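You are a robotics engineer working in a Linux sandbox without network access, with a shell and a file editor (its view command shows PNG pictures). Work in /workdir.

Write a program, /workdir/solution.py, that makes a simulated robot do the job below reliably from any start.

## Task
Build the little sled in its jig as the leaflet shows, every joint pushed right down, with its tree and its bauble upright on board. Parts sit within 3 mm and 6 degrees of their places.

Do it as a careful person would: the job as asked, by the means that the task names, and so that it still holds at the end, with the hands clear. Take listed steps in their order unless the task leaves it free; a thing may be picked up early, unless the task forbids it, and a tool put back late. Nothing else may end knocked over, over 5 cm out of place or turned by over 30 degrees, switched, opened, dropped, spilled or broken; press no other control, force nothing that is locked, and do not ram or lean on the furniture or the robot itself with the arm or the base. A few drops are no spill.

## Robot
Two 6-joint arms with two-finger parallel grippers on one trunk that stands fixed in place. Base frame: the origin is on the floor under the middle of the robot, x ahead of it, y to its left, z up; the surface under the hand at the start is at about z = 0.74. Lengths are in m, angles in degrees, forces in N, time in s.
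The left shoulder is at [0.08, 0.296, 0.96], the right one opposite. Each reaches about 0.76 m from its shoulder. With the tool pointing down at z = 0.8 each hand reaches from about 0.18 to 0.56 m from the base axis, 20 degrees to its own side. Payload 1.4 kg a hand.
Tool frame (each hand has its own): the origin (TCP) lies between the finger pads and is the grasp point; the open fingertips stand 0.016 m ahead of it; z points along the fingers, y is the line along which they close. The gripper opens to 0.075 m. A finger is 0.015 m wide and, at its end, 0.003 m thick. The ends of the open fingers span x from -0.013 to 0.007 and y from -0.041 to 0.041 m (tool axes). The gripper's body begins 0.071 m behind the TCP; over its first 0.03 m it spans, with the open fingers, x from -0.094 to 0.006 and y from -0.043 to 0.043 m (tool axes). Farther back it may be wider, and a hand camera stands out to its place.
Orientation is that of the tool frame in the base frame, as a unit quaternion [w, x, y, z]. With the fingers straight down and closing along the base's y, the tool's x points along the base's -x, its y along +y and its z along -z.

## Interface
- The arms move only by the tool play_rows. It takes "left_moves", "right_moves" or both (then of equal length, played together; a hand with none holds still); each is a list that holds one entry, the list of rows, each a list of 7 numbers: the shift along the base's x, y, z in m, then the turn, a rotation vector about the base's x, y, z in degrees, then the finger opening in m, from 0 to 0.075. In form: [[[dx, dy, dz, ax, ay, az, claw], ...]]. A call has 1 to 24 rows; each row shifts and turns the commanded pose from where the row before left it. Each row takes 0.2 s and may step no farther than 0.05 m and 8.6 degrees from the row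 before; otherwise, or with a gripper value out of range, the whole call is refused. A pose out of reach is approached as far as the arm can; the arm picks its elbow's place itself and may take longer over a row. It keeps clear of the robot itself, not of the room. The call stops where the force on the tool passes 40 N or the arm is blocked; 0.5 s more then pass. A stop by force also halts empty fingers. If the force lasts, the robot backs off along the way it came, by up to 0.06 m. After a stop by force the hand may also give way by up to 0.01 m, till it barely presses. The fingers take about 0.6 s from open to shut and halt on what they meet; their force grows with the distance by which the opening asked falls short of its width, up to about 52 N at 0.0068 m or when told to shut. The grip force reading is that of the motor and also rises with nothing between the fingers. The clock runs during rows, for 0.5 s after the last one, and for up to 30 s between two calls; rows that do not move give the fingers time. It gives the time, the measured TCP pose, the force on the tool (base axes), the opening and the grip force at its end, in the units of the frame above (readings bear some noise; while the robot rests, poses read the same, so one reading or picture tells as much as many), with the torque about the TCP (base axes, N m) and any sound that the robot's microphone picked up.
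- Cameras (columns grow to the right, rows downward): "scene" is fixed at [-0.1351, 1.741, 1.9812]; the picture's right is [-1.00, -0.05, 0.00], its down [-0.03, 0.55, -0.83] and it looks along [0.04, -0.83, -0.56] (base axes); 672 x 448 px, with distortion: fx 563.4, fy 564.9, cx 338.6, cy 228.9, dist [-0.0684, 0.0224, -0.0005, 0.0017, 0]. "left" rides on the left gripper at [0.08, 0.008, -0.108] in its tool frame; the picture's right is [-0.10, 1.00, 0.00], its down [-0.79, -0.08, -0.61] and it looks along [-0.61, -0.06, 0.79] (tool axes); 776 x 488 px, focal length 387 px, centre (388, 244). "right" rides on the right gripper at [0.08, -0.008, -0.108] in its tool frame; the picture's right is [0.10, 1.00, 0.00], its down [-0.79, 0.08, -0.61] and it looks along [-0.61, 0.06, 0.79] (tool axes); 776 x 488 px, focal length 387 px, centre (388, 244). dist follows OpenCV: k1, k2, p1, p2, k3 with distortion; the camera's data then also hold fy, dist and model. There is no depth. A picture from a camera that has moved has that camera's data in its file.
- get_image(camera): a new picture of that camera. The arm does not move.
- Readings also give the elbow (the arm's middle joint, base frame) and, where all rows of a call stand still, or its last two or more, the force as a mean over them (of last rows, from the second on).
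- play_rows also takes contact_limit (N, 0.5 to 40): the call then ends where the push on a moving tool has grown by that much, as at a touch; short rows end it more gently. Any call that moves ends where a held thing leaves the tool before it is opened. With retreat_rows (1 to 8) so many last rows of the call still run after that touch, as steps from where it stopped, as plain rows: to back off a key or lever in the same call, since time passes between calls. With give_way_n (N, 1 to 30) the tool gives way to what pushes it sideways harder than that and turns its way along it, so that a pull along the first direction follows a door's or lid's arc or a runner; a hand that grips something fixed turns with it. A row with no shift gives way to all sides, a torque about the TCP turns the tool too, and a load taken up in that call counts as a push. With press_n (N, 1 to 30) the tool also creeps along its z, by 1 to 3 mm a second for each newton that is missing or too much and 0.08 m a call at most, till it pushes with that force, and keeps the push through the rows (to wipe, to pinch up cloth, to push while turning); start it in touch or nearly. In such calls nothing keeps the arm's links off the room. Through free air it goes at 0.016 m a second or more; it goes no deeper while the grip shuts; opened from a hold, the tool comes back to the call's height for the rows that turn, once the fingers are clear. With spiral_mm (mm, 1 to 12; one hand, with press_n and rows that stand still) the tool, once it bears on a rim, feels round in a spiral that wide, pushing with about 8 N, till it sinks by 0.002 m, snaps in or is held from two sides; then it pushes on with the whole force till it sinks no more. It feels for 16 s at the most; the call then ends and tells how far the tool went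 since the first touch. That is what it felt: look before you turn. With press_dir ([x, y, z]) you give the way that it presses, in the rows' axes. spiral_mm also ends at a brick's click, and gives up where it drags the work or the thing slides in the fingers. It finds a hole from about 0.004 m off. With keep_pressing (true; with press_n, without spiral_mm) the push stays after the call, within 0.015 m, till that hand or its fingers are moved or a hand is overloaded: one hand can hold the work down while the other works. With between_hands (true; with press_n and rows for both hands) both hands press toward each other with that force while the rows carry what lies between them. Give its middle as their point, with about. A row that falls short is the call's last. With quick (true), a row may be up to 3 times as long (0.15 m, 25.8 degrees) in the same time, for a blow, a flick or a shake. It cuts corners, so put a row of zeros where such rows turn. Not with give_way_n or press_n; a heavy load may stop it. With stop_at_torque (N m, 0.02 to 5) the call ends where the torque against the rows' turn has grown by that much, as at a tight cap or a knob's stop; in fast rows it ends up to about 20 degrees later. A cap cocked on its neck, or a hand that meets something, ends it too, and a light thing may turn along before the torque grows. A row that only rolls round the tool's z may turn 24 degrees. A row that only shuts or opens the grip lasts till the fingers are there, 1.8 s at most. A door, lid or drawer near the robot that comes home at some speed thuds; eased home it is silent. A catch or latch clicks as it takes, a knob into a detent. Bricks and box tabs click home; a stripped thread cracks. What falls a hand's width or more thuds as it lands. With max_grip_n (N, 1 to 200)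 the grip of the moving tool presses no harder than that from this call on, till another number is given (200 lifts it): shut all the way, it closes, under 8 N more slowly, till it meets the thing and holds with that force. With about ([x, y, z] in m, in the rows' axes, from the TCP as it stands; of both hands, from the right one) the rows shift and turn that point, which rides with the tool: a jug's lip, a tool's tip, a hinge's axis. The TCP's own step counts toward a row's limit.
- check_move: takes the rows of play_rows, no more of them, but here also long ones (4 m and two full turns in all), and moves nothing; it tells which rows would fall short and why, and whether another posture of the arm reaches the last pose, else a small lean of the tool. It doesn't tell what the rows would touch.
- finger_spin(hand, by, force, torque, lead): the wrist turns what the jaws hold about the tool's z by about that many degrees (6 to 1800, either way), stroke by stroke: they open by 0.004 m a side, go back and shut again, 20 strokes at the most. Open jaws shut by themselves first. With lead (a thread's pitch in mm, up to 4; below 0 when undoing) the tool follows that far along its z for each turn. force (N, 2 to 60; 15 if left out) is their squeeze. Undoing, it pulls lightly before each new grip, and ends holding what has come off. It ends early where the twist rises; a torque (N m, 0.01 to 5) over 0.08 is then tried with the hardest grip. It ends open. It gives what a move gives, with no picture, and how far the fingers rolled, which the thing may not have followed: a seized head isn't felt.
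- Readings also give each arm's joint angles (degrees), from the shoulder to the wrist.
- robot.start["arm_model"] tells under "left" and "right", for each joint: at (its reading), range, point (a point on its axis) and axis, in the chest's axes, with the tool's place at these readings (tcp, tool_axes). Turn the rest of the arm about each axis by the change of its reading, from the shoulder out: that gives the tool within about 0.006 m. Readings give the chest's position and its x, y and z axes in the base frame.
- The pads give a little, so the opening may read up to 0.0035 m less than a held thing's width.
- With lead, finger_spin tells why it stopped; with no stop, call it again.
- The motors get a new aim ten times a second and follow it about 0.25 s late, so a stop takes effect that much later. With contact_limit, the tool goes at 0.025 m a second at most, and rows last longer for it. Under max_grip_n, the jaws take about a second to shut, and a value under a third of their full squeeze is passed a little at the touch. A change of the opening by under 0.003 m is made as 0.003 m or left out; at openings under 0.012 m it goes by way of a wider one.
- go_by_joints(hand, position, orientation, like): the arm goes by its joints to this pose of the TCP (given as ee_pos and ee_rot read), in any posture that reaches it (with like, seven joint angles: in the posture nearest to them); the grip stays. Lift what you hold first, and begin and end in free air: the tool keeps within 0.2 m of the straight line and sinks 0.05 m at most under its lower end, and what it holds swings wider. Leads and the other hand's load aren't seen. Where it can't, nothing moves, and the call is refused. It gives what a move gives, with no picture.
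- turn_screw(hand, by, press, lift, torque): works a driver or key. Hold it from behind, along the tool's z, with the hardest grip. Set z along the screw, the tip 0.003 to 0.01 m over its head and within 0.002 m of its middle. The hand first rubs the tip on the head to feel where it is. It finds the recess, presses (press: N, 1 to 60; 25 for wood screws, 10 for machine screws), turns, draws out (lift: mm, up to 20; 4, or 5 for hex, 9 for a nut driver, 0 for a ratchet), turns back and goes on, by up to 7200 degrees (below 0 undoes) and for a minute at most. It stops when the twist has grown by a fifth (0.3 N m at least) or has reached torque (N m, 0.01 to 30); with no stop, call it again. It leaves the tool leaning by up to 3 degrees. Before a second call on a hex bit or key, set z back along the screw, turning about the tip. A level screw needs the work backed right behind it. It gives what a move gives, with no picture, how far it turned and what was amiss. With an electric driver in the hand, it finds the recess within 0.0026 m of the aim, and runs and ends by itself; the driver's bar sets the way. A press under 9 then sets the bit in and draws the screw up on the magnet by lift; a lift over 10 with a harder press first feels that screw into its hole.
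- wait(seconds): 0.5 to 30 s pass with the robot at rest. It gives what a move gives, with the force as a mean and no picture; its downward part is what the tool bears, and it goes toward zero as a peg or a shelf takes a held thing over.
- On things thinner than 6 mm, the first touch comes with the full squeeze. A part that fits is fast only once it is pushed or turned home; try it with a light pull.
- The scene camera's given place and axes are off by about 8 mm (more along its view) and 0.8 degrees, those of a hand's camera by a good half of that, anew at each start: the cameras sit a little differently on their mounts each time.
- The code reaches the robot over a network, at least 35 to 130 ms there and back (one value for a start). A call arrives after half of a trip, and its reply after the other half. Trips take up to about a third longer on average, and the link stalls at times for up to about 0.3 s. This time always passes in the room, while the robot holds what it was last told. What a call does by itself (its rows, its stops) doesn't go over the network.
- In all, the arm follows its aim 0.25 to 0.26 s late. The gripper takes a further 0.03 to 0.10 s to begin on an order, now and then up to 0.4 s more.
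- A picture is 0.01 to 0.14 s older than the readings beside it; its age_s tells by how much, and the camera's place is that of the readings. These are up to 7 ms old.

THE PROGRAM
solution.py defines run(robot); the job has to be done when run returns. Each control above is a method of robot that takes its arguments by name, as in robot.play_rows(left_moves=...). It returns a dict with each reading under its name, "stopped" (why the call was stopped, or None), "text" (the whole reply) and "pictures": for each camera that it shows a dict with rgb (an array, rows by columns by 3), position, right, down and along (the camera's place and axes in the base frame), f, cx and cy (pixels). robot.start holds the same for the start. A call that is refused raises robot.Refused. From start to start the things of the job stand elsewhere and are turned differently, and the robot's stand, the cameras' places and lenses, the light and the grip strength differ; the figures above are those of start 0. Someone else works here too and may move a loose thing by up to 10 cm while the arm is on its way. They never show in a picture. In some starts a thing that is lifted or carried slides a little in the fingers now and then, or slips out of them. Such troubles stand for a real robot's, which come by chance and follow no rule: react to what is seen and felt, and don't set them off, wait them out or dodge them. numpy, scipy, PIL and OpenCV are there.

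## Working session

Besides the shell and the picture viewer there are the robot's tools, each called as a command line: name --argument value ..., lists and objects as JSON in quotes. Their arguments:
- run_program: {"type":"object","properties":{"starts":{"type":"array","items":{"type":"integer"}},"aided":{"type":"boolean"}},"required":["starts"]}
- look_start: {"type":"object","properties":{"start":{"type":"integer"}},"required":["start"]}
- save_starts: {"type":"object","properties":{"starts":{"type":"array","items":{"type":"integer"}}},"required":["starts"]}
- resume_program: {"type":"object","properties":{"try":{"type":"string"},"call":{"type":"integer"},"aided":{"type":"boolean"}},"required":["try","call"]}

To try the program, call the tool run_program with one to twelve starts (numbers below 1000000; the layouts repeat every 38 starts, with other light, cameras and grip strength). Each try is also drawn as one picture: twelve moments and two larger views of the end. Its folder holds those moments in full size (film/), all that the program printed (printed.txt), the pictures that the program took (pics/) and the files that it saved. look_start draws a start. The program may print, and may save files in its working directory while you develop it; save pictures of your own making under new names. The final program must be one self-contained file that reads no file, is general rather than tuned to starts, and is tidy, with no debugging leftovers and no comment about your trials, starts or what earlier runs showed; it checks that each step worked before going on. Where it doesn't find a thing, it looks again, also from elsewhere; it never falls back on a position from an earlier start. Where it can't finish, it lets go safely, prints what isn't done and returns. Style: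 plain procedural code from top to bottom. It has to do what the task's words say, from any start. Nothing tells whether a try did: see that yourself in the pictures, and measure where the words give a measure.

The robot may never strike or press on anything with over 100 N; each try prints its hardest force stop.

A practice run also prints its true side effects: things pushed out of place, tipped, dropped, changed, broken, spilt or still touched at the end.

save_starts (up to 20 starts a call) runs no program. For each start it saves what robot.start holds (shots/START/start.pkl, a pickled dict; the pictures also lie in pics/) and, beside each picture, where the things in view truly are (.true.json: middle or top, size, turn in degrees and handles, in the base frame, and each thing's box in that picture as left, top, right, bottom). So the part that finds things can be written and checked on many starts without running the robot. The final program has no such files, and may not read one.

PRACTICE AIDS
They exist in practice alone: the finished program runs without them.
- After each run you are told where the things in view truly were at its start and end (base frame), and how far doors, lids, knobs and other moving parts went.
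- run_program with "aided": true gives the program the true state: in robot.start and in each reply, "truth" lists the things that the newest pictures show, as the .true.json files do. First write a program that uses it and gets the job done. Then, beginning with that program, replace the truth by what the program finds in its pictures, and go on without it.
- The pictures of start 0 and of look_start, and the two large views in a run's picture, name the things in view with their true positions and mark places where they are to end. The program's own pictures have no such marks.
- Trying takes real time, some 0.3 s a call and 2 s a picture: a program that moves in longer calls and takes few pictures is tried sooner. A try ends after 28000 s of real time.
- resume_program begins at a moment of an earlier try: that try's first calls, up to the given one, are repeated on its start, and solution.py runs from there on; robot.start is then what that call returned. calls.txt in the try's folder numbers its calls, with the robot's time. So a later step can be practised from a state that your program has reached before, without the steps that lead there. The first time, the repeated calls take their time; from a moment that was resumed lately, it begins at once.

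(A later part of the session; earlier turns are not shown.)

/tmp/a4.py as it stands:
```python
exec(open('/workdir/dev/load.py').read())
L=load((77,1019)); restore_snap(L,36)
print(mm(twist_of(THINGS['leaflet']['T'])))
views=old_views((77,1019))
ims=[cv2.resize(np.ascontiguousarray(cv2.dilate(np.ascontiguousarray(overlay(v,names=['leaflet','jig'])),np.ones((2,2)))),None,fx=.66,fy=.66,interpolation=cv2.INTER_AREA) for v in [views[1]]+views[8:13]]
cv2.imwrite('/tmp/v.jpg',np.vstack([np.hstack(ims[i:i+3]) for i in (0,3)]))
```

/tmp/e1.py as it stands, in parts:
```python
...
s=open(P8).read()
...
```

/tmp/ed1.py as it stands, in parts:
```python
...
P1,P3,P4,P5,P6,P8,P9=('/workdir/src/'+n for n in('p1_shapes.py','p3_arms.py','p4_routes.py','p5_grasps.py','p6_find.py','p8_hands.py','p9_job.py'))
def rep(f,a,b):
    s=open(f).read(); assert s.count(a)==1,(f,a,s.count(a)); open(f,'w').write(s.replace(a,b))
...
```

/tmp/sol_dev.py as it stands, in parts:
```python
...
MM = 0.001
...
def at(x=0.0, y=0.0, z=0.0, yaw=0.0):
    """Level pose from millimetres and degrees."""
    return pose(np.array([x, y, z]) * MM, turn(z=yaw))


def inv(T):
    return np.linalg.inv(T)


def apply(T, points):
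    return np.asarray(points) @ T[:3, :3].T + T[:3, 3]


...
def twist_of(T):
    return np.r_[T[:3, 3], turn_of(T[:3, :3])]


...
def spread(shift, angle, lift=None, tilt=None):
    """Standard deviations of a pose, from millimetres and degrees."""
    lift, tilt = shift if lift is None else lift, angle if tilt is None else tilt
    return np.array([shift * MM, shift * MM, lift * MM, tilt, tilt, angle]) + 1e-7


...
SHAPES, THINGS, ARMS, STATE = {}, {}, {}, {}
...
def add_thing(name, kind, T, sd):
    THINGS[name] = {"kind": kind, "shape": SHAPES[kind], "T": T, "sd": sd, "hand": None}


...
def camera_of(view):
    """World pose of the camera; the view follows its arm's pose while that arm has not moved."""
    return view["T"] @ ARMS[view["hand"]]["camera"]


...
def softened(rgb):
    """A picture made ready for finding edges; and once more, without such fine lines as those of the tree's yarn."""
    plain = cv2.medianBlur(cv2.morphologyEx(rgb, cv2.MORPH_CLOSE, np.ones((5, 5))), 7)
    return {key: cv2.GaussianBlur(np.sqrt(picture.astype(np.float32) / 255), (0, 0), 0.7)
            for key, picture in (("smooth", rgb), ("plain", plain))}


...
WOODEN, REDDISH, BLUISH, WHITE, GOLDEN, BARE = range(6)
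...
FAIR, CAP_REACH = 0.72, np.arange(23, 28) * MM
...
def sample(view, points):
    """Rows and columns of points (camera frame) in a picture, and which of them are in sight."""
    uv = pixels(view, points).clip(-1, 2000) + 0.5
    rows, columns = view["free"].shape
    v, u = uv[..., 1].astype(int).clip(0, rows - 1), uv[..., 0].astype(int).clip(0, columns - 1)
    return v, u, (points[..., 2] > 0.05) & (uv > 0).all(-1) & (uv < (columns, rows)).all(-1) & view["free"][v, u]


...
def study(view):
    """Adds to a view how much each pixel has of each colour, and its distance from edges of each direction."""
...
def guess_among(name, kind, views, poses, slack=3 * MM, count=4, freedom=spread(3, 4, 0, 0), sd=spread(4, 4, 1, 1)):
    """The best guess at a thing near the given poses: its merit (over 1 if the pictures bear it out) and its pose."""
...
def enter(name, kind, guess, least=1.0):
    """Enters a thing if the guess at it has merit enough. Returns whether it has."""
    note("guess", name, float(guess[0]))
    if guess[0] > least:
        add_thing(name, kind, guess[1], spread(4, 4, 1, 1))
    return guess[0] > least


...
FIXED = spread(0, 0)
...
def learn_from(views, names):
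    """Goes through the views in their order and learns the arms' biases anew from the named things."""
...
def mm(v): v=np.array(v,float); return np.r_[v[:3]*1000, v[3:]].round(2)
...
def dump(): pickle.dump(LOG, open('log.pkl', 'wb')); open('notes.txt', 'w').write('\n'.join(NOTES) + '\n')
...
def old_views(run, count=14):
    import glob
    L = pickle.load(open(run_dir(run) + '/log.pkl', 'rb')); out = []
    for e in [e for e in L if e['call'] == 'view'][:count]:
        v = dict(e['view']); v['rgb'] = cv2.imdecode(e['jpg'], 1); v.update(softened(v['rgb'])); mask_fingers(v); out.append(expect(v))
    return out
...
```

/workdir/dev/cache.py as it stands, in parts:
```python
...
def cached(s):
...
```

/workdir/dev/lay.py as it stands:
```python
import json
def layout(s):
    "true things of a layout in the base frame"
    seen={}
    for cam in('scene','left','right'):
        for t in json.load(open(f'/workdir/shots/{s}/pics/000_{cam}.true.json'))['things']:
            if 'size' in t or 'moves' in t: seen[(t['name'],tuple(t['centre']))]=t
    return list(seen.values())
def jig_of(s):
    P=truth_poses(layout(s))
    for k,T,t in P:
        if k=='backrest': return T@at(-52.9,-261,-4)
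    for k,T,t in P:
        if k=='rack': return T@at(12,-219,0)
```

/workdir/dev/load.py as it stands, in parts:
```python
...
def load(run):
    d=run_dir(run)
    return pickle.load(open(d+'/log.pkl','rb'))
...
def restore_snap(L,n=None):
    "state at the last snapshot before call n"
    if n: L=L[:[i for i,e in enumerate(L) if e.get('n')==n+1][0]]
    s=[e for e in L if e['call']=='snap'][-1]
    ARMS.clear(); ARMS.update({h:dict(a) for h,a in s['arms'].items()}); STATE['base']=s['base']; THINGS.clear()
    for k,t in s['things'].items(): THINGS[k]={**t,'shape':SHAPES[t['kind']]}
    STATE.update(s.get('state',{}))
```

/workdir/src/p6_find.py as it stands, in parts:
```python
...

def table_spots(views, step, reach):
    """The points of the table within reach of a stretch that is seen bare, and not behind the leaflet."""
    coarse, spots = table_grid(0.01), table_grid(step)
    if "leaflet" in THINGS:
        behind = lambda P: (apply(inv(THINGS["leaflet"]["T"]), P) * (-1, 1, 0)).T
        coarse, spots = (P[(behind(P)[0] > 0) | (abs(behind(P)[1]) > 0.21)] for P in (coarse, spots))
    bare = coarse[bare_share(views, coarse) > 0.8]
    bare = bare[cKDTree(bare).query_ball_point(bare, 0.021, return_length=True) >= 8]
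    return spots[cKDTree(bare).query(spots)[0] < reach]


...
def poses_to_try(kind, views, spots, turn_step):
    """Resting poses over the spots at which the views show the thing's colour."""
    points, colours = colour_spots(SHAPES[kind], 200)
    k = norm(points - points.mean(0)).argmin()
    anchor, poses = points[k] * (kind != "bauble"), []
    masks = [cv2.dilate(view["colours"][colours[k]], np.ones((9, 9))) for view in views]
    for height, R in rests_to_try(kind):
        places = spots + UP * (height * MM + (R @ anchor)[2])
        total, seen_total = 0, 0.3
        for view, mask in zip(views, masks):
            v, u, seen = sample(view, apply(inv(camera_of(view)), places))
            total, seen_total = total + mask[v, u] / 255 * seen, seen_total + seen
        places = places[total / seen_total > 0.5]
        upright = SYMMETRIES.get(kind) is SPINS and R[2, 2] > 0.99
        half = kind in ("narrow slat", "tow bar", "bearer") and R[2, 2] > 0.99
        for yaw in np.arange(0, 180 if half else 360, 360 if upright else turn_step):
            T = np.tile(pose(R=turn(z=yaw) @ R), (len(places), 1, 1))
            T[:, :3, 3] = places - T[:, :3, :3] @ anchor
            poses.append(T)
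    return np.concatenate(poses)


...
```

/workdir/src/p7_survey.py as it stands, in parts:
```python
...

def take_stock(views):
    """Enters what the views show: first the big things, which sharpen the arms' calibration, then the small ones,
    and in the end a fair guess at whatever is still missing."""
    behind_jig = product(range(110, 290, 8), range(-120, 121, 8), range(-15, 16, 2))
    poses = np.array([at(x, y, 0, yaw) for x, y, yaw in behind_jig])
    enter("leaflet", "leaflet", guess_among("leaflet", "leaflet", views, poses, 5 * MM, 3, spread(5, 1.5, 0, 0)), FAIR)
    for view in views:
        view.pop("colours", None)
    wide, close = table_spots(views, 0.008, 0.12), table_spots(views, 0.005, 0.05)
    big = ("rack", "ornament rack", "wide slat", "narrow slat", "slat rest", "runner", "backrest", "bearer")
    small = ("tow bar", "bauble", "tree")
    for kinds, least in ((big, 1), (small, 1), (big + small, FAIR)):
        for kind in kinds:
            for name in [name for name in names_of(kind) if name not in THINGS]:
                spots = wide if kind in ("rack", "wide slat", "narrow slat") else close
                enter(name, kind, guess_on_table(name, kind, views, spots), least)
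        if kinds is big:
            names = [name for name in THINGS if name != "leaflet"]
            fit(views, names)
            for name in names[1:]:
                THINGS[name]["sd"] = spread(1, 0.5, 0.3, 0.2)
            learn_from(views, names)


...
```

```bash
cd /workdir; cat src/p2_vision.py; cat dev/aid.py
```

```text
# ---------------------------------------------------------------- what the program knows
# THINGS: name -> kind, world pose "T", its uncertainty "sd", and for a held thing "hand" and its
# pose "in_hand". ARMS: hand -> arm model, calibration, last readings and the grip's world pose "T".

SHAPES, THINGS, ARMS, STATE = {}, {}, {}, {}
HANDS = ("left", "right")


def other_than(hand):
    return HANDS[1 - HANDS.index(hand)]


def add_thing(name, kind, T, sd):
    THINGS[name] = {"kind": kind, "shape": SHAPES[kind], "T": T, "sd": sd, "hand": None}


def place_of(name):
    thing = THINGS[name]
    return ARMS[thing["hand"]]["T"] @ thing["in_hand"] if thing["hand"] else thing["T"]


# ---------------------------------------------------------------- the gripper, in its own frame
# The origin lies between the pads, 16 mm behind the middle of the fingertips; the axes are the tool's.

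FINGER_Z = np.array([16, 10.5, 2, -6, -14, -20.6, -27, -37.8, -47, -62])
FINGER_THICKNESS = np.array([2.8, 4.1, 5.55, 6.95, 8.85, 11.65, 14.2, 18.75, 22.85, 26])


def finger_back(z):
    return -5 - (16 - z) * 0.933


def finger_shape(width):
    """The fingers' edges that the hand's own camera sees against the background."""
    rows = []
    for s in (-1, 1):
        y, inward = s * width / MM / 2, np.array([0, -s, 0])
        rows += edge_rows((5, y, 16), (-5, y, 16), inward, UP, RIDGE, BLACK, BLACK, 1)
        rows += edge_rows((-5, y, 16), (finger_back(-4), y, -4), inward, (-0.73, 0, 0.68), RIDGE, BLACK, BLACK, 1)
        outer = np.c_[np.full(8, 5), y + s * FINGER_THICKNESS[:8], FINGER_Z[:8]]
        for a, b in zip(outer, outer[1:]):
            rows += edge_rows(a, b, (1, 0, 0), -inward, RIDGE, BLACK, BLACK, 1)
        rows += edge_rows((5, y, 16), outer[0], (1, 0, 0), UP, RIDGE, BLACK, BLACK, 0.5)
    return make_shape(rows)


def gripper_balls(width):
    """Centres and radii of balls that cover the fingers, the gripper's body and its camera."""
    balls = []
    for z in (14.5, 11, 7, 2, -3, -9, -16, -24, -33, -43, -54):
        r = np.interp(-z, -FINGER_Z, FINGER_THICKNESS) / 2
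        back = finger_back(z) + 0.4 * r - 2
        for x in np.linspace(7 - r, back, int((7 - r - back) / max(r * 1.3, 3.5)) + 2):
            balls += [(x, s * (width / MM / 2 + r), z, r) for s in (-1, 1)]
    reach = max(33, width / MM / 2 + 20)
    balls += [(x, y, z, 12) for x in np.linspace(-84, -4, 6) for y in np.linspace(-reach, reach, 7) for z in (-76, -92)]
    balls += [(-44, 0, z, 36) for z in (-115, -140, -165, -190)]
    balls += [(x, 0, -118, 9) for x in range(0, 80, 12)] + [(86, y, -117, 17) for y in (-16, 0, 16)]
    return np.array(balls) * MM


# ---------------------------------------------------------------- pictures

def pixels(view, points):
    return points[..., :2] / points[..., 2:].clip(0.005) * view["f"] + view["centre"]


def camera_of(view):
    """World pose of the camera; the view follows its arm's pose while that arm has not moved."""
    return view["T"] @ ARMS[view["hand"]]["camera"]


def mask_fingers(view, margin=4):
    to_camera, mask = inv(ARMS[view["hand"]]["camera"]), np.zeros(view["rgb"].shape[:2], np.uint8)
    for s in (-1, 1):
        y = s * view["width"] / MM / 2
        for i in range(len(FINGER_Z) - 1):
            corners = [(x, y + s * t, z) for z, thickness in zip(FINGER_Z[i:i + 2], FINGER_THICKNESS[i:i + 2])
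                       for x, t in ((5, 0), (5, thickness), (finger_back(z), min(z, 0) / 15))]
            uv = pixels(view, apply(to_camera, np.array(corners) * MM))
            cv2.fillConvexPoly(mask, cv2.convexHull(uv.round().astype(np.int32)), 1)
    base = pixels(view, apply(to_camera, np.array([(5, -70, -52), (5, 70, -52), (5, 70, -90), (5, -70, -90)]) * MM))
    cv2.fillConvexPoly(mask, base.round().astype(np.int32), 1)
    view["free"] = cv2.dilate(mask, np.ones((2 * margin + 1, 2 * margin + 1), np.uint8)) == 0


def softened(rgb):
    """A picture made ready for finding edges; and once more, without such fine lines as those of the tree's yarn."""
    plain = cv2.medianBlur(cv2.morphologyEx(rgb, cv2.MORPH_CLOSE, np.ones((5, 5))), 7)
    return {key: cv2.GaussianBlur(np.sqrt(picture.astype(np.float32) / 255), (0, 0), 0.7)
            for key, picture in (("smooth", rgb), ("plain", plain))}


def make_view(hand, picture):
    arm = ARMS[hand]
    view = {"hand": hand, "rgb": picture["rgb"], "f": picture["f"], "T": arm["T"], "width": arm["width"],
            "centre": np.array([picture["cx"], picture["cy"]]) - 0.5, "joints": arm["joints"],
            "other": ARMS[other_than(hand)]["T"], **softened(picture["rgb"])}
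    mask_fingers(view)
    return view


def ball_outline(radius, centre, count=90):
    """The rim of a ball (or of a stack of them) as a camera sees it: points, directions and outward normals."""
    centre, a = centre[..., None, :], np.linspace(0, 2 * np.pi, count, endpoint=False)[:, None]
    sight, ratio = unit(centre), (radius / norm(centre)[..., None]).clip(0, 0.9)
    u = unit(np.cross(sight, (0, 1, 0)))
    out = np.cos(a) * u + np.sin(a) * np.cross(sight, u)
    return centre - sight * radius * ratio + out * radius * np.sqrt(1 - ratio ** 2), np.cross(sight, out), out


def visible_edges(view, shape, T, blockers=(), masked=True):
    """The edge points in view of a shape at T (camera frame): points, picture normals, brighter side."""
    P, R = apply(T, shape["point"]), T[:3, :3]
    a, b, along = shape["a"] @ R.T, shape["b"] @ R.T, shape["along"] @ R.T
    sees_a, sees_b = (a * P).sum(1) < 0, (b * P).sum(1) < 0
    keep = np.choose(shape["kind"], [sees_a | sees_b, sees_a & sees_b, sees_a ^ sees_b])
    both, tone = sees_a & sees_b, TONE[shape["finish"]]
    rise = np.where(both, tone[:, 1] - tone[:, 0], 0.47 - np.where(sees_a, tone[:, 0], tone[:, 1]))
    toward = np.where(both[:, None], b - a, a + b) * (np.sign(rise) * (abs(rise) > 0.15))[:, None]
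    P, along, toward = P[keep], along[keep], toward[keep]
    if "ball" in shape:
        P, along, toward = ball_outline(shape["ball"], T[:3, 3])
    k = np.flatnonzero(P[:, 2] > 0.03)
    uv, size = pixels(view, P[k]), np.array(view["free"].shape[::-1])
    k = k[((uv > 3) & (uv < size - 4)).all(1)]
    if masked:
        uv = pixels(view, P[k]).round().astype(int)
        k = k[view["free"][uv[:, 1], uv[:, 0]]]
    for other, T_other in [(shape, T), *blockers]:
        k = k[~hidden_by(other, T_other, P[k])] if len(k) else k
    k = k[norm(np.cross(unit(P[k]), along[k])) > 0.25]
    P, uv = P[k], pixels(view, P[k])
    normal = unit(pixels(view, P + along[k] * MM) - uv)[:, ::-1] * (-1, 1)
    return P, normal, np.sign(((pixels(view, P + toward[k] * MM) - uv) * normal).sum(1))


def edge_peaks(picture, uv, normal, brighter, reach, keep=5):
    """Offsets (px) and strengths (0 to 1) of the strongest edges along each normal."""
    s, profile = np.arange(-reach - 1, reach + 1.1, 0.5), 0
    for aside in (-1.5, 0, 1.5):
        q = (uv[:, None] + aside * normal[:, None, ::-1] * (1, -1) + s[:, None] * normal[:, None]).astype(np.float32)
        colours = cv2.remap(picture, q[..., 0], q[..., 1], cv2.INTER_LINEAR, borderMode=cv2.BORDER_REPLICATE)
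        profile = profile + colours / 3
    step = profile[:, 2:] - profile[:, :-2]
    slope = norm(step)
    before, here, after = slope[:, :-2], slope[:, 1:-1], slope[:, 2:]
    strength = ((here >= after) & (here > before)) * np.clip((here - 0.008) / 0.03, 0, 1)
    strength *= np.where(step[:, 1:-1, 0] * brighter[:, None] < 0, 0.15, 1)
    offset = s[2:-2] + 0.25 * ((before - after) / np.minimum(before - 2 * here + after, -1e-9)).clip(-1, 1)
    best = np.argsort(-strength * (1 + here), 1)[:, :keep]
    return np.take_along_axis(offset, best, 1), np.take_along_axis(strength, best, 1)


def pixel_rows(view, P, normal, frame):
    """How far each edge point moves along its normal per twist (m, degrees) of a frame (camera axes)."""
    g = np.c_[normal, -(normal * P[:, :2]).sum(1) / P[:, 2]] * (view["f"] / P[:, 2:])
    return np.c_[g @ frame[:3, :3], np.radians(np.cross(P - frame[:3, 3], g) @ frame[:3, :3])]


def solve_edges(rows, offset, strength, prior, so_far, widths):
    """The twists that draw the edge points onto the peaks: step, inlier weights, information."""
    step = np.zeros(len(prior))
    for width in widths:
        pull = strength * np.exp(-0.5 * ((offset - (rows @ step)[:, None]) / width) ** 2)
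        total = pull.sum(1)
        target, weight = (pull * offset).sum(1) / (total + 1e-12), total / (total + 0.15)
        weighted = rows.T * (weight / (8 * width ** 2))
        information = weighted @ rows
        step = np.linalg.solve(information + prior, weighted @ target - prior @ so_far)
    return step, np.minimum(total * 1.5, 1), information


WIDE = ((26, (12, 10, 8, 8)), (16, (7, 6, 5, 4)), (10, (4, 3, 2.5, 2)), (5, (1.5, 1.2, 1, 1)), (3, (1, 0.8, 0.8)))
NEAR, FINE = WIDE[2:], WIDE[3:]


def fit_camera_mount(hand, views):
    """Places the camera on its gripper from the outline of the fingers."""
    arm, so_far, prior = ARMS[hand], np.zeros(6), np.diag(spread(4, 0.4) ** -2)
    for reach, widths in WIDE[:1] + WIDE:
        rows, peaks, T = [], [], inv(arm["camera"])
        for view in views:
            P, normal, brighter = visible_edges(view, finger_shape(view["width"]), T, masked=False)
            rows.append(-pixel_rows(view, P, normal, np.eye(4)))
            peaks.append(edge_peaks(view["smooth"], pixels(view, P), normal, brighter, reach))
        step, inlier, _ = solve_edges(np.vstack(rows), *np.concatenate(peaks, 1), prior, so_far, widths)
        arm["camera"], so_far = arm["camera"] @ twist(step), so_far + step
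    for view in views:
        mask_fingers(view)
    return inlier.mean()


def edges_in_sight(view, name, places, grips):
    """The edge points of a thing that neither other things nor the other gripper hide."""
    to_camera, other = inv(camera_of(view)), other_than(view["hand"])
    scene = {n: (THINGS[n]["shape"], to_camera @ T) for n, T in places.items()}
    P, normal, brighter = visible_edges(view, *scene[name], [scene[n] for n in scene if n != name])
    k = ~behind_gripper(other, to_camera @ grips.get(other, view["other"]), P)
    return P[k], normal[k], brighter[k]


def fit(views, names, stages=NEAR):
    """Moves the views and the named things, within their uncertainties, till the edges match the
    pictures. Returns for each thing the share of its edge points that match, and their number."""
    column = [slice(6 * i, 6 * i + 6) for i in range(len(views) + len(names))]
    of_thing, of_hand = dict(zip(names, column[len(views):])), {v["hand"]: c for v, c in zip(views, column)}
    prior = block_diag(*[inv(view["prior"]) for view in views], *[np.diag(THINGS[name]["sd"] ** -2) for name in names])
    so_far, result = np.zeros(len(prior)), {name: (0.0, 0) for name in names}
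    for reach, widths in stages:
        rows, peaks, owners = [], [], []
        grips = {view["hand"]: view["T"] for view in views if view["joints"] is ARMS[view["hand"]]["joints"]}
        places = {name: grips.get(t["hand"], ARMS[t["hand"]]["T"]) @ t["in_hand"] if t["hand"] else t["T"]
                  for name, t in THINGS.items()}
        for (view, of_view), name in product(zip(views, column), names):
            P, normal, brighter = edges_in_sight(view, name, places, grips if view["hand"] in grips else {})
            if len(P) < 5:
                continue
            holder, to_camera, J = THINGS[name]["hand"], inv(camera_of(view)), np.zeros((len(P), len(prior)))
            frame = places[name] @ inv(THINGS[name]["in_hand"]) if holder else pose(places[name][:3, 3])
            J[:, of_thing[name]] = pixel_rows(view, P, normal, to_camera @ frame)
            if holder in of_hand:
                J[:, of_hand[holder]] = J[:, of_thing[name]]
            J[:, of_view] -= pixel_rows(view, P, normal, to_camera @ view["T"])
            rows.append(J)
            picture = view["plain" if name == "tree" else "smooth"]
            peaks.append(edge_peaks(picture, pixels(view, P), normal, brighter, reach))
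            owners += [name] * len(P)
        if not rows:
            return result
        step, inlier, information = solve_edges(np.vstack(rows), *np.concatenate(peaks, 1), prior, so_far, widths)
        so_far += step
        for view, of_view in zip(views, column):
            view["T"] = view["T"] @ twist(step[of_view])
        for name in names:
            thing, move = THINGS[name], twist(step[of_thing[name]])
            if thing["hand"]:
                thing["in_hand"] = move @ thing["in_hand"]
            else:
                thing["T"] = pose(thing["T"][:3, 3]) @ move @ pose(R=thing["T"][:3, :3])
    covariance = inv(information + prior)
    for view, of_view in zip(views, column):
        view["covariance"] = covariance[of_view, of_view]
    for name in names:
        mine = inlier[np.array(owners) == name]
        result[name] = (mine.mean() if len(mine) else 0.0, len(mine))
    return result


def behind_gripper(hand, T, points):
    """Which points (camera frame) the gripper at T hides."""
    balls = gripper_balls(ARMS[hand]["width"])
    centres, distance = apply(T, balls[:, :3]), norm(points)[:, None]
    along = np.clip(unit(points) @ centres.T, 0, distance)
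    miss = (centres ** 2).sum(1) - 2 * along * (unit(points) @ centres.T) + along ** 2
    return (miss < (balls[:, 3] + 1.2 * MM) ** 2).any(1)


# ================= development aids (not in the final program)
import pickle, time
LOG = []
np.set_printoptions(suppress=True, linewidth=170)
def mm(v): v=np.array(v,float); return np.r_[v[:3]*1000, v[3:]].round(2)
class Rec:
    def __init__(s, r): s.r = r; s.start = r.start; s.Refused = r.Refused; s.n = 0; s.truth = {}; LOG.append(dict(call='start', r={k: v for k, v in r.start.items() if k != 'pictures'}))
    def __getattr__(s, name):
        f = getattr(s.r, name)
        def g(**kw):
            r = f(**kw); s.n += 1
            LOG.append(dict(call=name, kw=kw, n=s.n, r={k: v for k, v in r.items() if k != 'pictures'}))
            if 'truth' in r: s.last_truth = r['truth']
            return r
        return g
def dump(): pickle.dump(LOG, open('log.pkl', 'wb')); open('notes.txt', 'w').write('\n'.join(NOTES) + '\n')
NOTES = []
def note(*a):
    f = lambda x: '[' + ' '.join('%.1f' % v for v in x) + ']' if isinstance(x, np.ndarray) else '%.3g' % x if isinstance(x, float) else str(x)
    NOTES.append('%d ' % getattr(STATE.get('robot'), 'n', 0) + ' '.join(map(f, a)))
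KIND = {'sled runner': ('runner', (-12.9, 0, 33.6)), 'cross bearer': ('bearer', (0, 0, 16)), 'backrest': ('backrest', (0, 0, 40)), 'narrow slat': ('narrow slat', (0, 0, 3)),
        'wide slat': ('wide slat', (0, 0, 3)), 'tow bar': ('tow bar', (0, 0, 0)), 'small bauble': ('bauble', (0, 0, 9.5)), 'mini yarn tree': ('tree', (0, 0, 37.5)), 'slotted rack': ('rack', (0, 0, 5.5))}
def truth_poses(truth):
    out = []
    for t in (truth['things'] if isinstance(truth, dict) else truth):
        if t['name'] in KIND:
            kind, c = KIND[t['name']]
            out.append((kind, pose(t['centre'], turn(z=t['yaw'] + 90)) @ at(*-np.array(c, float)), t))
    return out
def aided_world(robot):
    P = truth_poses(robot.start['truth'])
    back = [T for k, T, t in P if k == 'backrest'][0]
    J = back @ at(-52.9, -261, -4)
    STATE['base'] = inv(J)
    take_readings(robot.start)
    add_thing('jig', 'jig', np.eye(4), spread(0, 0))
    count = {}
    for k, T, t in P:
        count[k] = count.get(k, 0) + 1
        name = k + (' %d' % count[k] if k in ('runner', 'bearer', 'narrow slat') else '')
        add_thing(name, k, STATE['base'] @ T, spread(3, 1, 0.5, 0.5))
def overlay(view, name=None, names=None, crop=None, zoom=1):
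    im = np.ascontiguousarray(np.clip(view['rgb'][..., ::-1] * 1.25, 0, 255).astype('u1'))
    im = cv2.resize(im, None, fx=zoom, fy=zoom, interpolation=cv2.INTER_CUBIC)
    C = inv(camera_of(view))
    scene = {n: (t['shape'], C @ place_of(n)) for n, t in THINGS.items()}
    for n in (names or scene):
        P, _, _ = visible_edges(view, *scene[n], [scene[m] for m in scene if m != n])
        for u, v in (pixels(view, P) + .5) * zoom: im[int(v), int(u)] = (0, 255, 0) if not THINGS[n]['hand'] else (255, 255, 0)
    P, _, _ = visible_edges(view, finger_shape(view['width']), inv(ARMS[view['hand']]['camera']), masked=False)
    for u, v in (pixels(view, P) + .5) * zoom: im[int(v), int(u)] = (0, 255, 255)
    if crop: im = im[crop[1] * zoom:crop[3] * zoom, crop[0] * zoom:crop[2] * zoom]
    im = im[::-1, ::-1]
    if name: cv2.imwrite(name, im)
    return im
DOWN = np.diag([-1.0, 1, -1])
def tool(x, y, z, yaw=0, pitch=0, roll=0): return pose(np.array([x, y, z]) * MM, turn(z=yaw) @ turn(y=-pitch) @ turn(x=roll) @ DOWN)
def snap():
    LOG.append(dict(call='snap', arms={h: dict(a) for h, a in ARMS.items()}, base=STATE['base'], things={n: {k: v for k, v in t.items() if k != 'shape'} for n, t in THINGS.items()}, state={'built': dict(STATE.get('built', {}))}))
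_look = look
def look(hand):
    snap(); v = _look(hand); LOG.append(dict(call='view', view={k: x for k, x in v.items() if k not in ('smooth', 'plain', 'free', 'rgb')}, jpg=cv2.imencode('.jpg', v['rgb'], [cv2.IMWRITE_JPEG_QUALITY, 96])[1])); return v
def view_pose(h, target, az, el, dist, off=19):
    d = turn(z=az) @ turn(y=el) @ np.array([1., 0, 0])
    R = turn(z=az) @ turn(y=-(90 - el + off - 37.6)) @ DOWN
    return pose(np.array(target) * MM - d * dist * MM - R @ ARMS[h]['camera'][:3, 3], R)
def run_dir(run):
    import glob
    return sorted(glob.glob('/workdir/runs/' + ('%03d_*' % run if isinstance(run, int) else '%03d_start%d' % run)))[0]
def resume(robot, run, index=-1):
    import glob
    L = pickle.load(open(run_dir(run) + '/log.pkl', 'rb'))
    if index > 0: L = L[:[i for i, e in enumerate(L) if e.get('n') == index + 1][0]]; index = -1
    s = [e for e in L if e['call'] == 'snap'][index]
    SHAPES.update(make_shapes()); STATE.update(robot=robot, base=s['base']); STATE.update(s.get('state', {}))
    ARMS.update({h: dict(a) for h, a in s['arms'].items()})
    for n, t in s['things'].items(): THINGS[n] = {**t, 'shape': SHAPES[t['kind']]}
    for e in L[max(i for i, e in enumerate(L) if e is s):]:
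        for h in HANDS:
            for row in e.get('kw', {}).get(h + '_moves', [[]])[0]:
                A = ARMS[h]['aim']; ARMS[h]['aim'] = pose(A[:3, 3] + row[:3], turn(*row[3:6]) @ A[:3, :3]); ARMS[h]['claw'] = row[6]
    take_readings(robot.wait(seconds=0.5))
def run(robot):
    robot = Rec(robot)
    try: go(robot)
    finally: snap(); dump()

def keep(tag):
    snap()
    cv2.imwrite(tag.replace(' ', '_') + '.jpg', np.hstack([overlay(v) for v in STATE['latest']]))

def frame_state(hands, point, name, tag):
    arm = ARMS[THINGS[name]['hand'] or 'left']
    keepb = (arm['bias'].copy(), arm['covariance'].copy(), arm['T'].copy())
    arm['covariance'] = arm['covariance'] + np.diag(np.r_[[0.001 ** 2] * 3, np.zeros(24)])
    d = {n: spread(1.5, 2) for n in STATE['built']}
    if THINGS[name]['hand']: d[name] = IN_HAND / 2
    observe(hands, point, d, WIDE[1:])
    out = []
    for n in sorted(set(STATE['built']) | {name}):
        T = place_of(n); k = THINGS[n]['kind']
        P = STATE['built'].get(n, STATE.get('place'))
        e = mm(gap(nearest_twin(k, P, T), T)).round(1); out.append('%s%s(%s)' % (n[0], n[-1], ' '.join('%.1f' % x for x in e[:6])))
    print('    ', tag, ' '.join(out))
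    arm['bias'], arm['covariance'], arm['T'] = keepb

def resume_any(robot, options):
    """options: (run, start, global call). Picks the one whose last readings match."""
    r = robot.wait(seconds=0.5); best = None
    for run, start, n in options:
        L = pickle.load(open(run_dir((run, start)) + '/log.pkl', 'rb'))
        cut = [i for i, e in enumerate(L) if e.get('n') == n][0]
        while cut + 1 < len(L) and L[cut + 1]['call'] in ('view',): cut += 1
        nxt = [e for e in L[cut + 1:] if e['call'] == 'snap']
        L = L[:cut + 1]
        last = [e for e in L if 'left_ee_pos' in e.get('r', {})][-1]['r']
        d = sum(norm(np.subtract(last[h + '_ee_pos'], r[h + '_ee_pos'])) for h in HANDS)
        if best is None or d < best[0]: best = (d, L, n, (run, start), nxt)
    d, L, n, key, nxt = best
    s = [e for e in L if e['call'] == 'snap'][-1]
    SHAPES.update(make_shapes()); STATE.update(robot=robot, base=s['base']); STATE.update(s.get('state', {}))
    ARMS.update({h: dict(a) for h, a in s['arms'].items()})
    for name, t in s['things'].items(): THINGS[name] = {**t, 'shape': SHAPES[t['kind']]}
    for e in L[max(i for i, e in enumerate(L) if e is s):]:
        for h in HANDS:
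            for row in e.get('kw', {}).get(h + '_moves', [[]])[0]:
                A = ARMS[h]['aim']; ARMS[h]['aim'] = pose(A[:3, 3] + row[:3], turn(*row[3:6]) @ A[:3, :3]); ARMS[h]['claw'] = row[6]
    take_readings(r); robot.n = n + 1
    root = L[0].get('root', key); LOG[0]['root'] = root
    STATE['views'] = old_views(root); STATE['covered'] = covered_ground(STATE['views'])
    print('resumed', key, n, 'miss %.4f' % d)
def old_views(run, count=14):
    import glob
    L = pickle.load(open(run_dir(run) + '/log.pkl', 'rb')); out = []
    for e in [e for e in L if e['call'] == 'view'][:count]:
        v = dict(e['view']); v['rgb'] = cv2.imdecode(e['jpg'], 1); v.update(softened(v['rgb'])); mask_fingers(v); out.append(expect(v))
    return out
def note_truth():
    t = getattr(STATE.get('robot'), '__dict__', {}).get('last_truth')
    if not t: return
    out = []
    for kind, T, x in truth_poses(t):
        J = inv(STATE['base']); B = STATE['base'] if abs(heading(J[:, 0])) > 3 else pose(-(np.round((J[:3, 3] - (0.02, 0.03, 0)) / 0.05) * 0.05 + (0.02, 0.03, 0)))
        c = apply(B, x['centre']); c[2] = x['centre'][2] - TABLE
        for k, place in STEPS:
            d = (c - apply(place, np.array(KIND[x['name']][1]) * MM)) / MM
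            if k == kind and norm(d) < 25: out.append('%s(%.1f %.1f %.1f|%s)' % (kind[0] + kind[-1], *d, x.get('tilt')))
    note('true', *out)
```

```bash
cd /workdir; python3 /tmp/a4.py; ls shots | tr '\n' ' '; python3 - <<'E'
import json,glob
f=sorted(glob.glob('/workdir/shots/31/**/*.true.json',recursive=True))
print(f)
for x in f:
    d=json.load(open(x))
    d=d if isinstance(d,list) else d.get('things',d)
    for t in d:
        if 'eaflet' in str(t.get('name')) or 'jig' in str(t.get('name')): print(t)
E
```

```text
[185.61 -32.51  -0.1    0.14   0.29  -5.81]
0 1 10 11 12 13 14 15 16 17 18 19 2 20 21 22 23 24 25 26 27 28 29 3 30 31 32 33 34 35 36 37 4 5 6 7 8 9 ['/workdir/shots/31/pics/000_left.true.json', '/workdir/shots/31/pics/000_right.true.json', '/workdir/shots/31/pics/000_scene.true.json']
```

View /tmp/v.jpg

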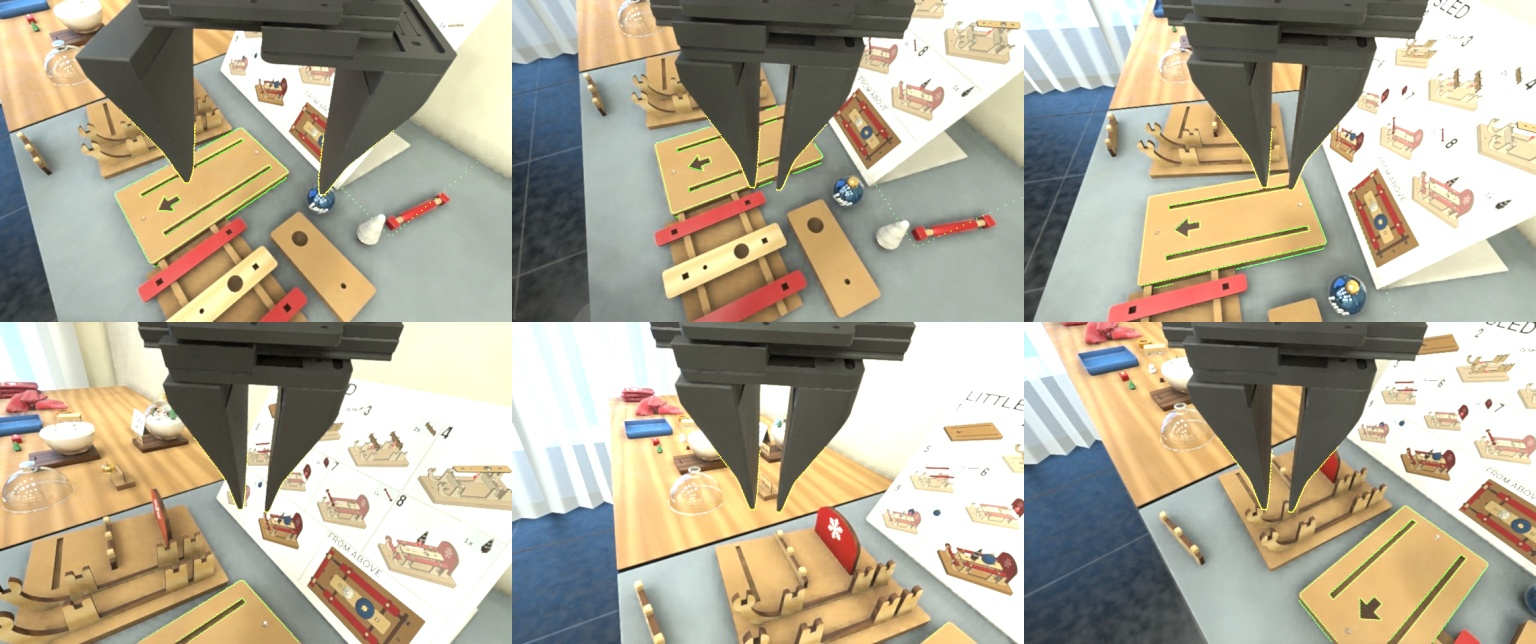

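```bash
cd /workdir; head -c 1500 shots/31/pics/000_scene.true.json; echo; cat dev/t10.py | head -40; ls dev/jig*.npy | wc -l
```

```text
{"time_s": 0.0, "things": [{"name": "sled runner", "centre": [0.568, -0.148, 0.778], "size": [0.008, 0.23, 0.067], "yaw": -144.0, "tilt": 0, "foot_top_z": [0.744, 0.811], "box": [143, 270, 200, 289]}, {"name": "sled runner", "centre": [0.532, -0.175, 0.778], "size": [0.008, 0.23, 0.067], "yaw": -144.0, "tilt": 0, "foot_top_z": [0.744, 0.811], "box": [150, 262, 207, 280]}, {"name": "cross bearer", "centre": [0.483, 0.044, 0.756], "size": [0.11, 0.008, 0.032], "yaw": 53.0, "tilt": 0, "foot_top_z": [0.74, 0.772], "box": [214, 289, 225, 319]}, {"name": "cross bearer", "centre": [0.632, -0.096, 0.76], "size": [0.11, 0.008, 0.032], "yaw": -144.0, "tilt": 0, "foot_top_z": [0.744, 0.776], "box": [150, 287, 172, 315]}, {"name": "backrest", "centre": [0.679, -0.161, 0.784], "size": [0.11, 0.008, 0.08], "yaw": -144.0, "tilt": 0, "foot_top_z": [0.744, 0.824], "box": [125, 276, 153, 310]}, {"name": "narrow slat", "centre": [0.34, -0.29, 0.756], "size": [0.02, 0.155, 0.006], "yaw": -134.0, "tilt": 0, "foot_top_z": [0.753, 0.759], "box": [196, 237, 234, 242]}, {"name": "narrow slat", "centre": [0.256, -0.376, 0.756], "size": [0.02, 0.155, 0.006], "yaw": -134.0, "tilt": 0, "foot_top_z": [0.753, 0.759], "box": [207, 220, 241, 225]}, {"name": "wide slat", "centre": [0.298, -0.333, 0.756], "size": [0.032, 0.155, 0.006], "yaw": -134.0, "tilt": 0, "foot_top_z": [0.753, 0.759], "box": [201, 228, 238, 234]}, {"name": "tow bar", "centre": [0.453, -0.61, 0.748], "size": [0.116, 0.016, 0.016], "yaw": 
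exec(open('/workdir/dev/load.py').read()); exec(open('/workdir/dev/lay.py').read())
class R0: pass
def survey_views(s):
    r=R0(); r.start=pickle.load(open(f'/workdir/shots/{s}/start.pkl','rb')); THINGS.clear()
    keep=dict(SHAPES); set_up(r); SHAPES.update(keep)
    L=pickle.load(open(f'runs/014_start{s}/log.pkl','rb')); V=[]
    for k,e in enumerate(L):
        if e['call']=='view':
            v=dict(e['view']); v['smooth']=cv2.GaussianBlur(np.sqrt(v['rgb'].astype(np.float32)/255),(0,0),0.7); mask_fingers(v)
            v['other']=L[k-2]['arms'][other_than(v['hand'])]['T']; V.append(v)
    return V
if __name__=='__main__':
  for s in map(int,sys.argv[1:]):
    V=survey_views(s); t0=time.time()
    m=[fit_camera_mount(h,[v for v in V if v['hand']==h][::2]) for h in HANDS]
    for v in V: study(expect(v))
    t1=time.time(); J=STATE['base']@jig_of(s); out=[]
    for i in (3,4,5,7,9,10):
        v=V[i]; P=poses_to_try('jig',[v],table_grid(.012),6)
        G=best_poses('jig',P,[v],.007,4,spread(8,4,12,2))
        res=[judge('jig','jig',T@F,[v],spread(0,0),WIDE) for T in G for F in (np.eye(4),at(-6,yaw=180)) if (T@F)[0,0]>0]
        q,T=max(res,key=lambda r:r[0],default=(0,np.eye(4)))
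        out.append('%d: %.2f %s'%(i,q,mm(gap(J,T))[[0,1,2,5]].round().astype(int).tolist()))
    print(s,np.round(m,2),'%.0f %.0f'%(t1-t0,time.time()-t1),*out,flush=True)
10
```

```bash
cd /workdir; cat > /tmp/l1.py <<'E'
exec(open('/workdir/dev/cache.py').read().split("if __name__=='__main__':\n    for")[0])
import os
def get(key):
    f='/tmp/sv_%s_%s.pkl'%key
    if os.path.exists(f):
        V,A,STATE['base'],old=pickle.load(open(f,'rb')); ARMS.clear(); ARMS.update(A); THINGS.clear(); add_thing('jig','jig',at(),FIXED)
        for v in V: v.update(softened(v['rgb']))
        return V,old
    if key[0]==14:
        V=cached(key[1]); old=None
    else:
        L=load(key)
        k=[i for i,e in enumerate(L) if e['call']=='snap' and 'leaflet' in e['things']][0]
        restore_snap(L[:k+1]); old=THINGS['leaflet']['T']
        n=len([e for e in L[:k] if e['call']=='view'])
        V=old_views(key,n); THINGS.clear(); add_thing('jig','jig',at(),FIXED)
        learn_from(V,['jig'])
    for v in V:
        for k in('colours','edges','smooth','plain'): v.pop(k,None)
    pickle.dump((V,dict(ARMS),STATE['base'],old),open(f,'wb'))
    return get(key)
KEYS=[(14,s) for s in (0,3,7,10,13,14,19,25,31,34)]+[(43,15),(47,8),(49,38)]+[(50,s) for s in (77,85,88,89,91,93)]+[(52,126),(53,123),(74,1019),(77,1019)]
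E
cat > /tmp/l2.py <<'E'
exec(open('/tmp/l1.py').read())
out={}
for key in KEYS[int(sys.argv[1])::2]:
    try: V,old=get(key)
    except Exception as e: print(key,'ERR',repr(e)); continue
    for v in V: study(v)
    t=time.time()
    behind_jig = product(range(110, 290, 8), range(-120, 121, 8), range(-15, 16, 2))
    poses = np.array([at(x, y, 0, yaw) for x, y, yaw in behind_jig])
    q,T=guess_among("leaflet", "leaflet", V, poses, 5 * MM, 3, spread(5, 1.5, 0, 0))
    print(key,len(V),'%.2f'%q,mm(twist_of(T))[[0,1,5]],old is not None and mm(twist_of(old))[[0,1,5]],'%.0fs'%(time.time()-t),flush=True)
    np.save('/tmp/lf_%s_%s.npy'%key,T)
E
(python3 /tmp/l2.py 0 > /tmp/o0.txt 2>&1 &  python3 /tmp/l2.py 1 > /tmp/o1.txt 2>&1; wait); cat /tmp/o0.txt /tmp/o1.txt
```

```text
(14, 0) 12 1.83 [218.62  13.17  -1.97] False 2s
(14, 7) 12 2.00 [228.68   7.72  -1.45] False 2s
(14, 13) 12 1.66 [213.11  48.06   0.52] False 3s
(14, 19) 12 2.07 [223.2    8.91   1.1 ] False 2s
(14, 31) 12 1.64 [198.78  66.17  -6.5 ] False 2s
(43, 15) 14 1.84 [220.17  69.2   -1.85] [221.64  70.54  -1.44] 3s
(49, 38) 14 1.84 [217.81   6.7   -1.91] [219.12   8.02  -2.11] 2s
(50, 85) 14 1.75 [181.04   4.44   8.92] [181.17   5.     8.91] 3s
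(50, 89) 14 1.74 [215.06  41.59  -0.14] [215.12  42.34  -0.07] 3s
(50, 93) 14 2.02 [218.14 -14.09   1.46] [219.54 -14.49   1.56] 2s
(53, 123) 14 1.81 [178.91   8.7    8.96] [184.05   5.52   9.13] 2s
(77, 1019) 14 1.75 [185.29 -35.68  -5.23] [185.61 -32.51  -5.81] 2s
(14, 3) 12 1.91 [208.86  78.38  -2.94] False 3s
(14, 10) 12 1.86 [212.99 -10.64  -2.09] False 2s
(14, 14) 12 2.12 [186.9   72.43 -11.77] False 2s
(14, 25) 12 1.39 [213.32  -3.52   3.11] False 3s
(14, 34) 12 1.91 [195.78  71.44   4.01] False 3s
(47, 8) ERR IndexError('list index out of range')
(50, 77) 14 1.92 [225.88   7.38  -1.39] [224.85   7.12  -1.59] 3s
(50, 88) 14 2.07 [230.47 -18.89  -1.91] [230.57 -20.62  -1.43] 2s
(50, 91) 14 2.06 [221.86  65.97  -2.1 ] [222.51  66.18  -1.92] 3s
(52, 126) ERR IndexError('list index out of range')
(74, 1019) 14 1.80 [185.59 -35.42  -5.19] [185.65 -35.5   -5.39] 3s
```

```bash
cd /workdir; cat > /tmp/l3.py <<'E'
exec(open('/tmp/l1.py').read())
rows=[]
for key in KEYS:
    if key in((47,8),(52,126)): continue
    V,old=get(key)
    for v in V: study(v)
    T=np.load('/tmp/lf_%s_%s.npy'%key)
    ys=np.arange(-400,401,4.0)
    im=np.full((64,len(ys)*4+120,3),255,np.uint8)
    for (x,z),col in (((3,9),(0,0,255)),):
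        P=apply(T,np.c_[np.full(len(ys),x),ys,np.full(len(ys),z)]*MM)
        W=np.zeros(len(ys));B=W.copy();N=W.copy();BM=W.copy()
        for v in V:
            r,c,seen=sample(v,apply(inv(camera_of(v)),P))
            W+=v['colours'][WHITE][r,c]/255*seen; B+=v['colours'][BARE][r,c]/255*seen; N+=seen
        for arr,col in ((W/(N+.3),(0,0,255)),(B/(N+.3),(255,0,0)),(N/14,(0,160,0))):
            cv2.polylines(im,[np.c_[120+np.arange(len(ys))*4,60-arr*56].astype(np.int32)],False,col,1)
    for y in(-210,210): cv2.line(im,(120+int(y+400),0),(120+int(y+400),63),(0,0,0),1)
    cv2.putText(im,str(key),(2,30),0,.5,(0,0,0)); im[-1]=128
    rows.append(im)
rows+= [np.zeros_like(rows[0])]*(len(rows)%2)
h=len(rows)//2
cv2.imwrite('/tmp/v.jpg',np.hstack([np.vstack(rows[:h]),np.vstack(rows[h:])]))
E
python3 /tmp/l3.py
```

```text
(no output)
```

View /tmp/v.jpg

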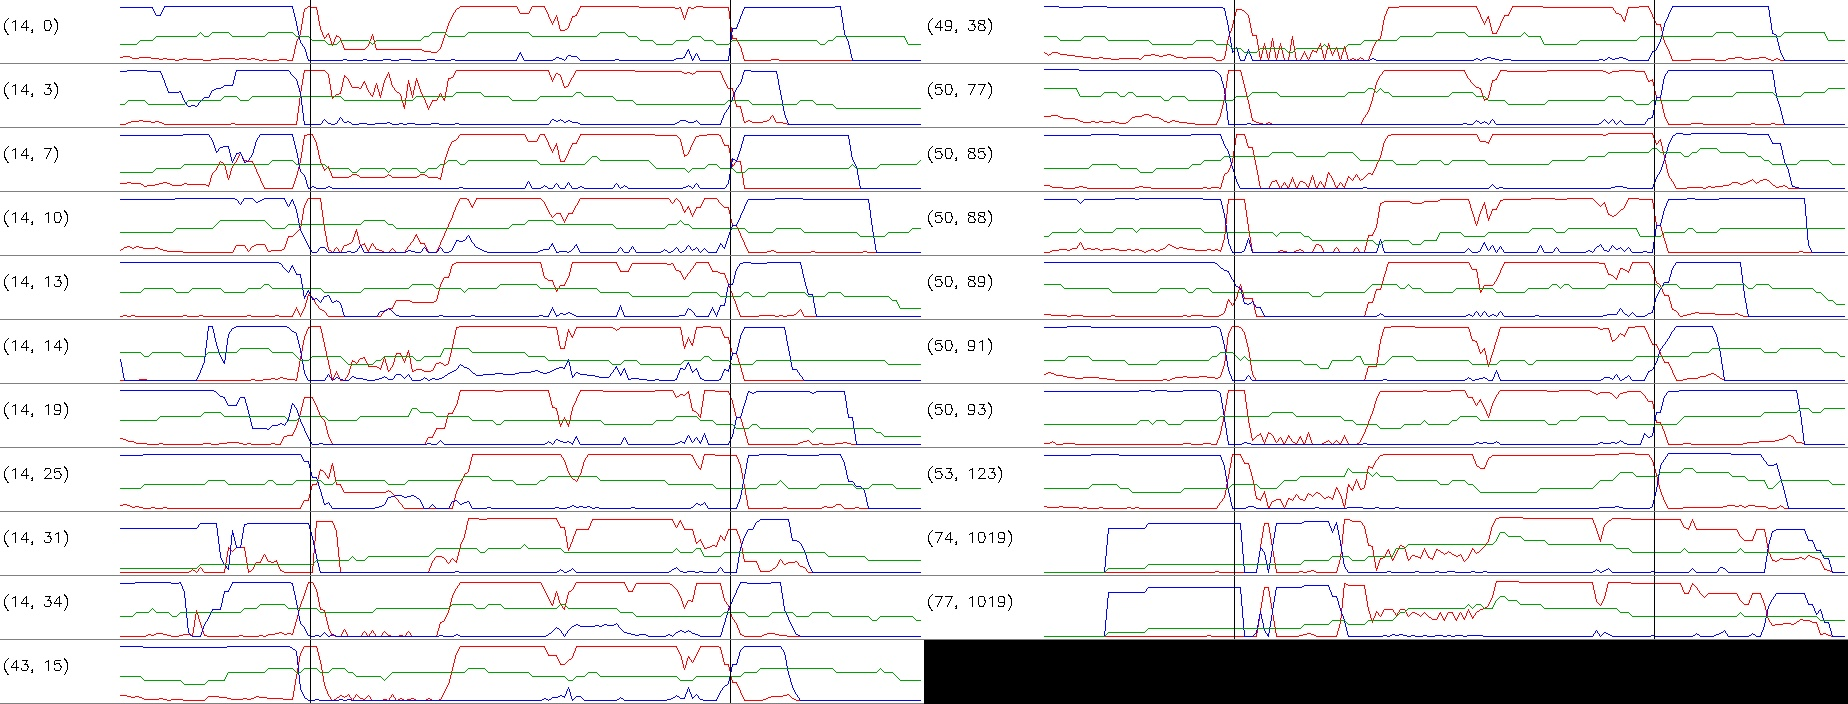

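```bash
cd /workdir; cat > /tmp/e.py <<'E'
exec(open('/tmp/ed1.py').read()); P7='/workdir/src/p7_survey.py'
rep(P6,'''def table_spots(views''','''def mean_share(views, masks, points):
    """How much each point has of a colour on the whole, by that colour's mask in each view."""
    total, seen_total = 0, 0.3
    for view, mask in zip(views, masks):
        v, u, seen = sample(view, apply(inv(camera_of(view)), points))
        total, seen_total = total + mask[v, u] / 255 * seen, seen_total + seen
    return total / seen_total


def table_spots(views''')
rep(P6,'''        total, seen_total = 0, 0.3
        for view, mask in zip(views, masks):
            v, u, seen = sample(view, apply(inv(camera_of(view)), places))
            total, seen_total = total + mask[v, u] / 255 * seen, seen_total + seen
        places = places[total / seen_total > 0.5]
''','''        places = places[mean_share(views, masks, places) > 0.5]
''')
rep(P7,'''    behind_jig = product(range(110, 290, 8), range(-120, 121, 8), range(-15, 16, 2))
    poses = np.array([at(x, y, 0, yaw) for x, y, yaw in behind_jig])
    enter("leaflet", "leaflet", guess_among("leaflet", "leaflet", views, poses, 5 * MM, 3, spread(5, 1.5, 0, 0)), FAIR)
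    for view in views:
        view.pop("colours", None)
''','''    find_leaflet(views)
''')
rep(P7,'''def take_stock(views):''','''def find_leaflet(views):
    """Finds the line of the leaflet's foot behind the jig, and then the stretch of it in which no table shows."""
    behind_jig = product(range(110, 290, 8), range(-120, 121, 8), range(-15, 16, 2))
    poses = np.array([at(x, y, 0, yaw) for x, y, yaw in behind_jig])
    guess = guess_among("leaflet", "leaflet", views, poses, 5 * MM, 3, spread(5, 1.5, 0, 0))
    if enter("leaflet", "leaflet", guess, FAIR):
        line = apply(guess[1], np.array([(3, y, 9) for y in range(-440, 441, 4)]) * MM)
        bare = mean_share(views, [view["colours"][BARE] for view in views], line)
        contrast = np.correlate(bare, np.repeat([1, -1, 1], [10, 107, 10]), "same")
        THINGS["leaflet"]["T"] = guess[1] @ at(y=4 * contrast[64:-64].argmax() - 184)
    for view in views:
        del view["colours"]


def take_stock(views):''')
E
python3 /tmp/e.py; cat > /tmp/l4.py <<'E'
exec(open('/tmp/l1.py').read())
for key in KEYS[int(sys.argv[1])::2]:
    if key in((47,8),(52,126)): continue
    V,old=get(key)
    for v in V: study(v)
    find_leaflet(V); T=np.load('/tmp/lf_%s_%s.npy'%key)
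    print(key,mm(twist_of(inv(T)@THINGS['leaflet']['T']))[1],mm(twist_of(THINGS['leaflet']['T']))[[0,1,5]],flush=True)
E
(python3 /tmp/l4.py 0 > /tmp/o0.txt 2>&1 &  python3 /tmp/l4.py 1 > /tmp/o1.txt 2>&1; wait); cat /tmp/o0.txt /tmp/o1.txt
```

```text
(14, 0) -4.0 [218.48   9.17  -1.97]
(14, 7) -4.0 [228.58   3.72  -1.45]
(14, 13) -4.0 [213.14  44.06   0.52]
(14, 19) 0.0 [223.2    8.91   1.1 ]
(14, 31) 8.0 [199.69  74.12  -6.5 ]
(43, 15) -8.0 [219.91  61.2   -1.85]
(49, 38) 0.0 [217.81   6.7   -1.91]
(50, 85) 4.0 [180.42   8.4    8.92]
(50, 89) 4.0 [215.07  45.59  -0.14]
(50, 93) -4.0 [218.24 -18.09   1.46]
(53, 123) 0.0 [178.91   8.7    8.96]
(77, 1019) 108.0 [195.14  71.86  -5.23]
(14, 3) -4.0 [208.66  74.38  -2.94]
(14, 10) -4.0 [212.84 -14.64  -2.09]
(14, 14) -4.0 [186.09  68.52 -11.77]
(14, 25) 8.0 [212.89   4.46   3.11]
(14, 34) -8.0 [196.34  63.46   4.01]
(50, 77) -4.0 [225.78   3.38  -1.39]
(50, 88) -4.0 [230.34 -22.89  -1.91]
(50, 91) -4.0 [221.71  61.97  -2.1 ]
(74, 1019) 108.0 [195.37  72.13  -5.19]
```

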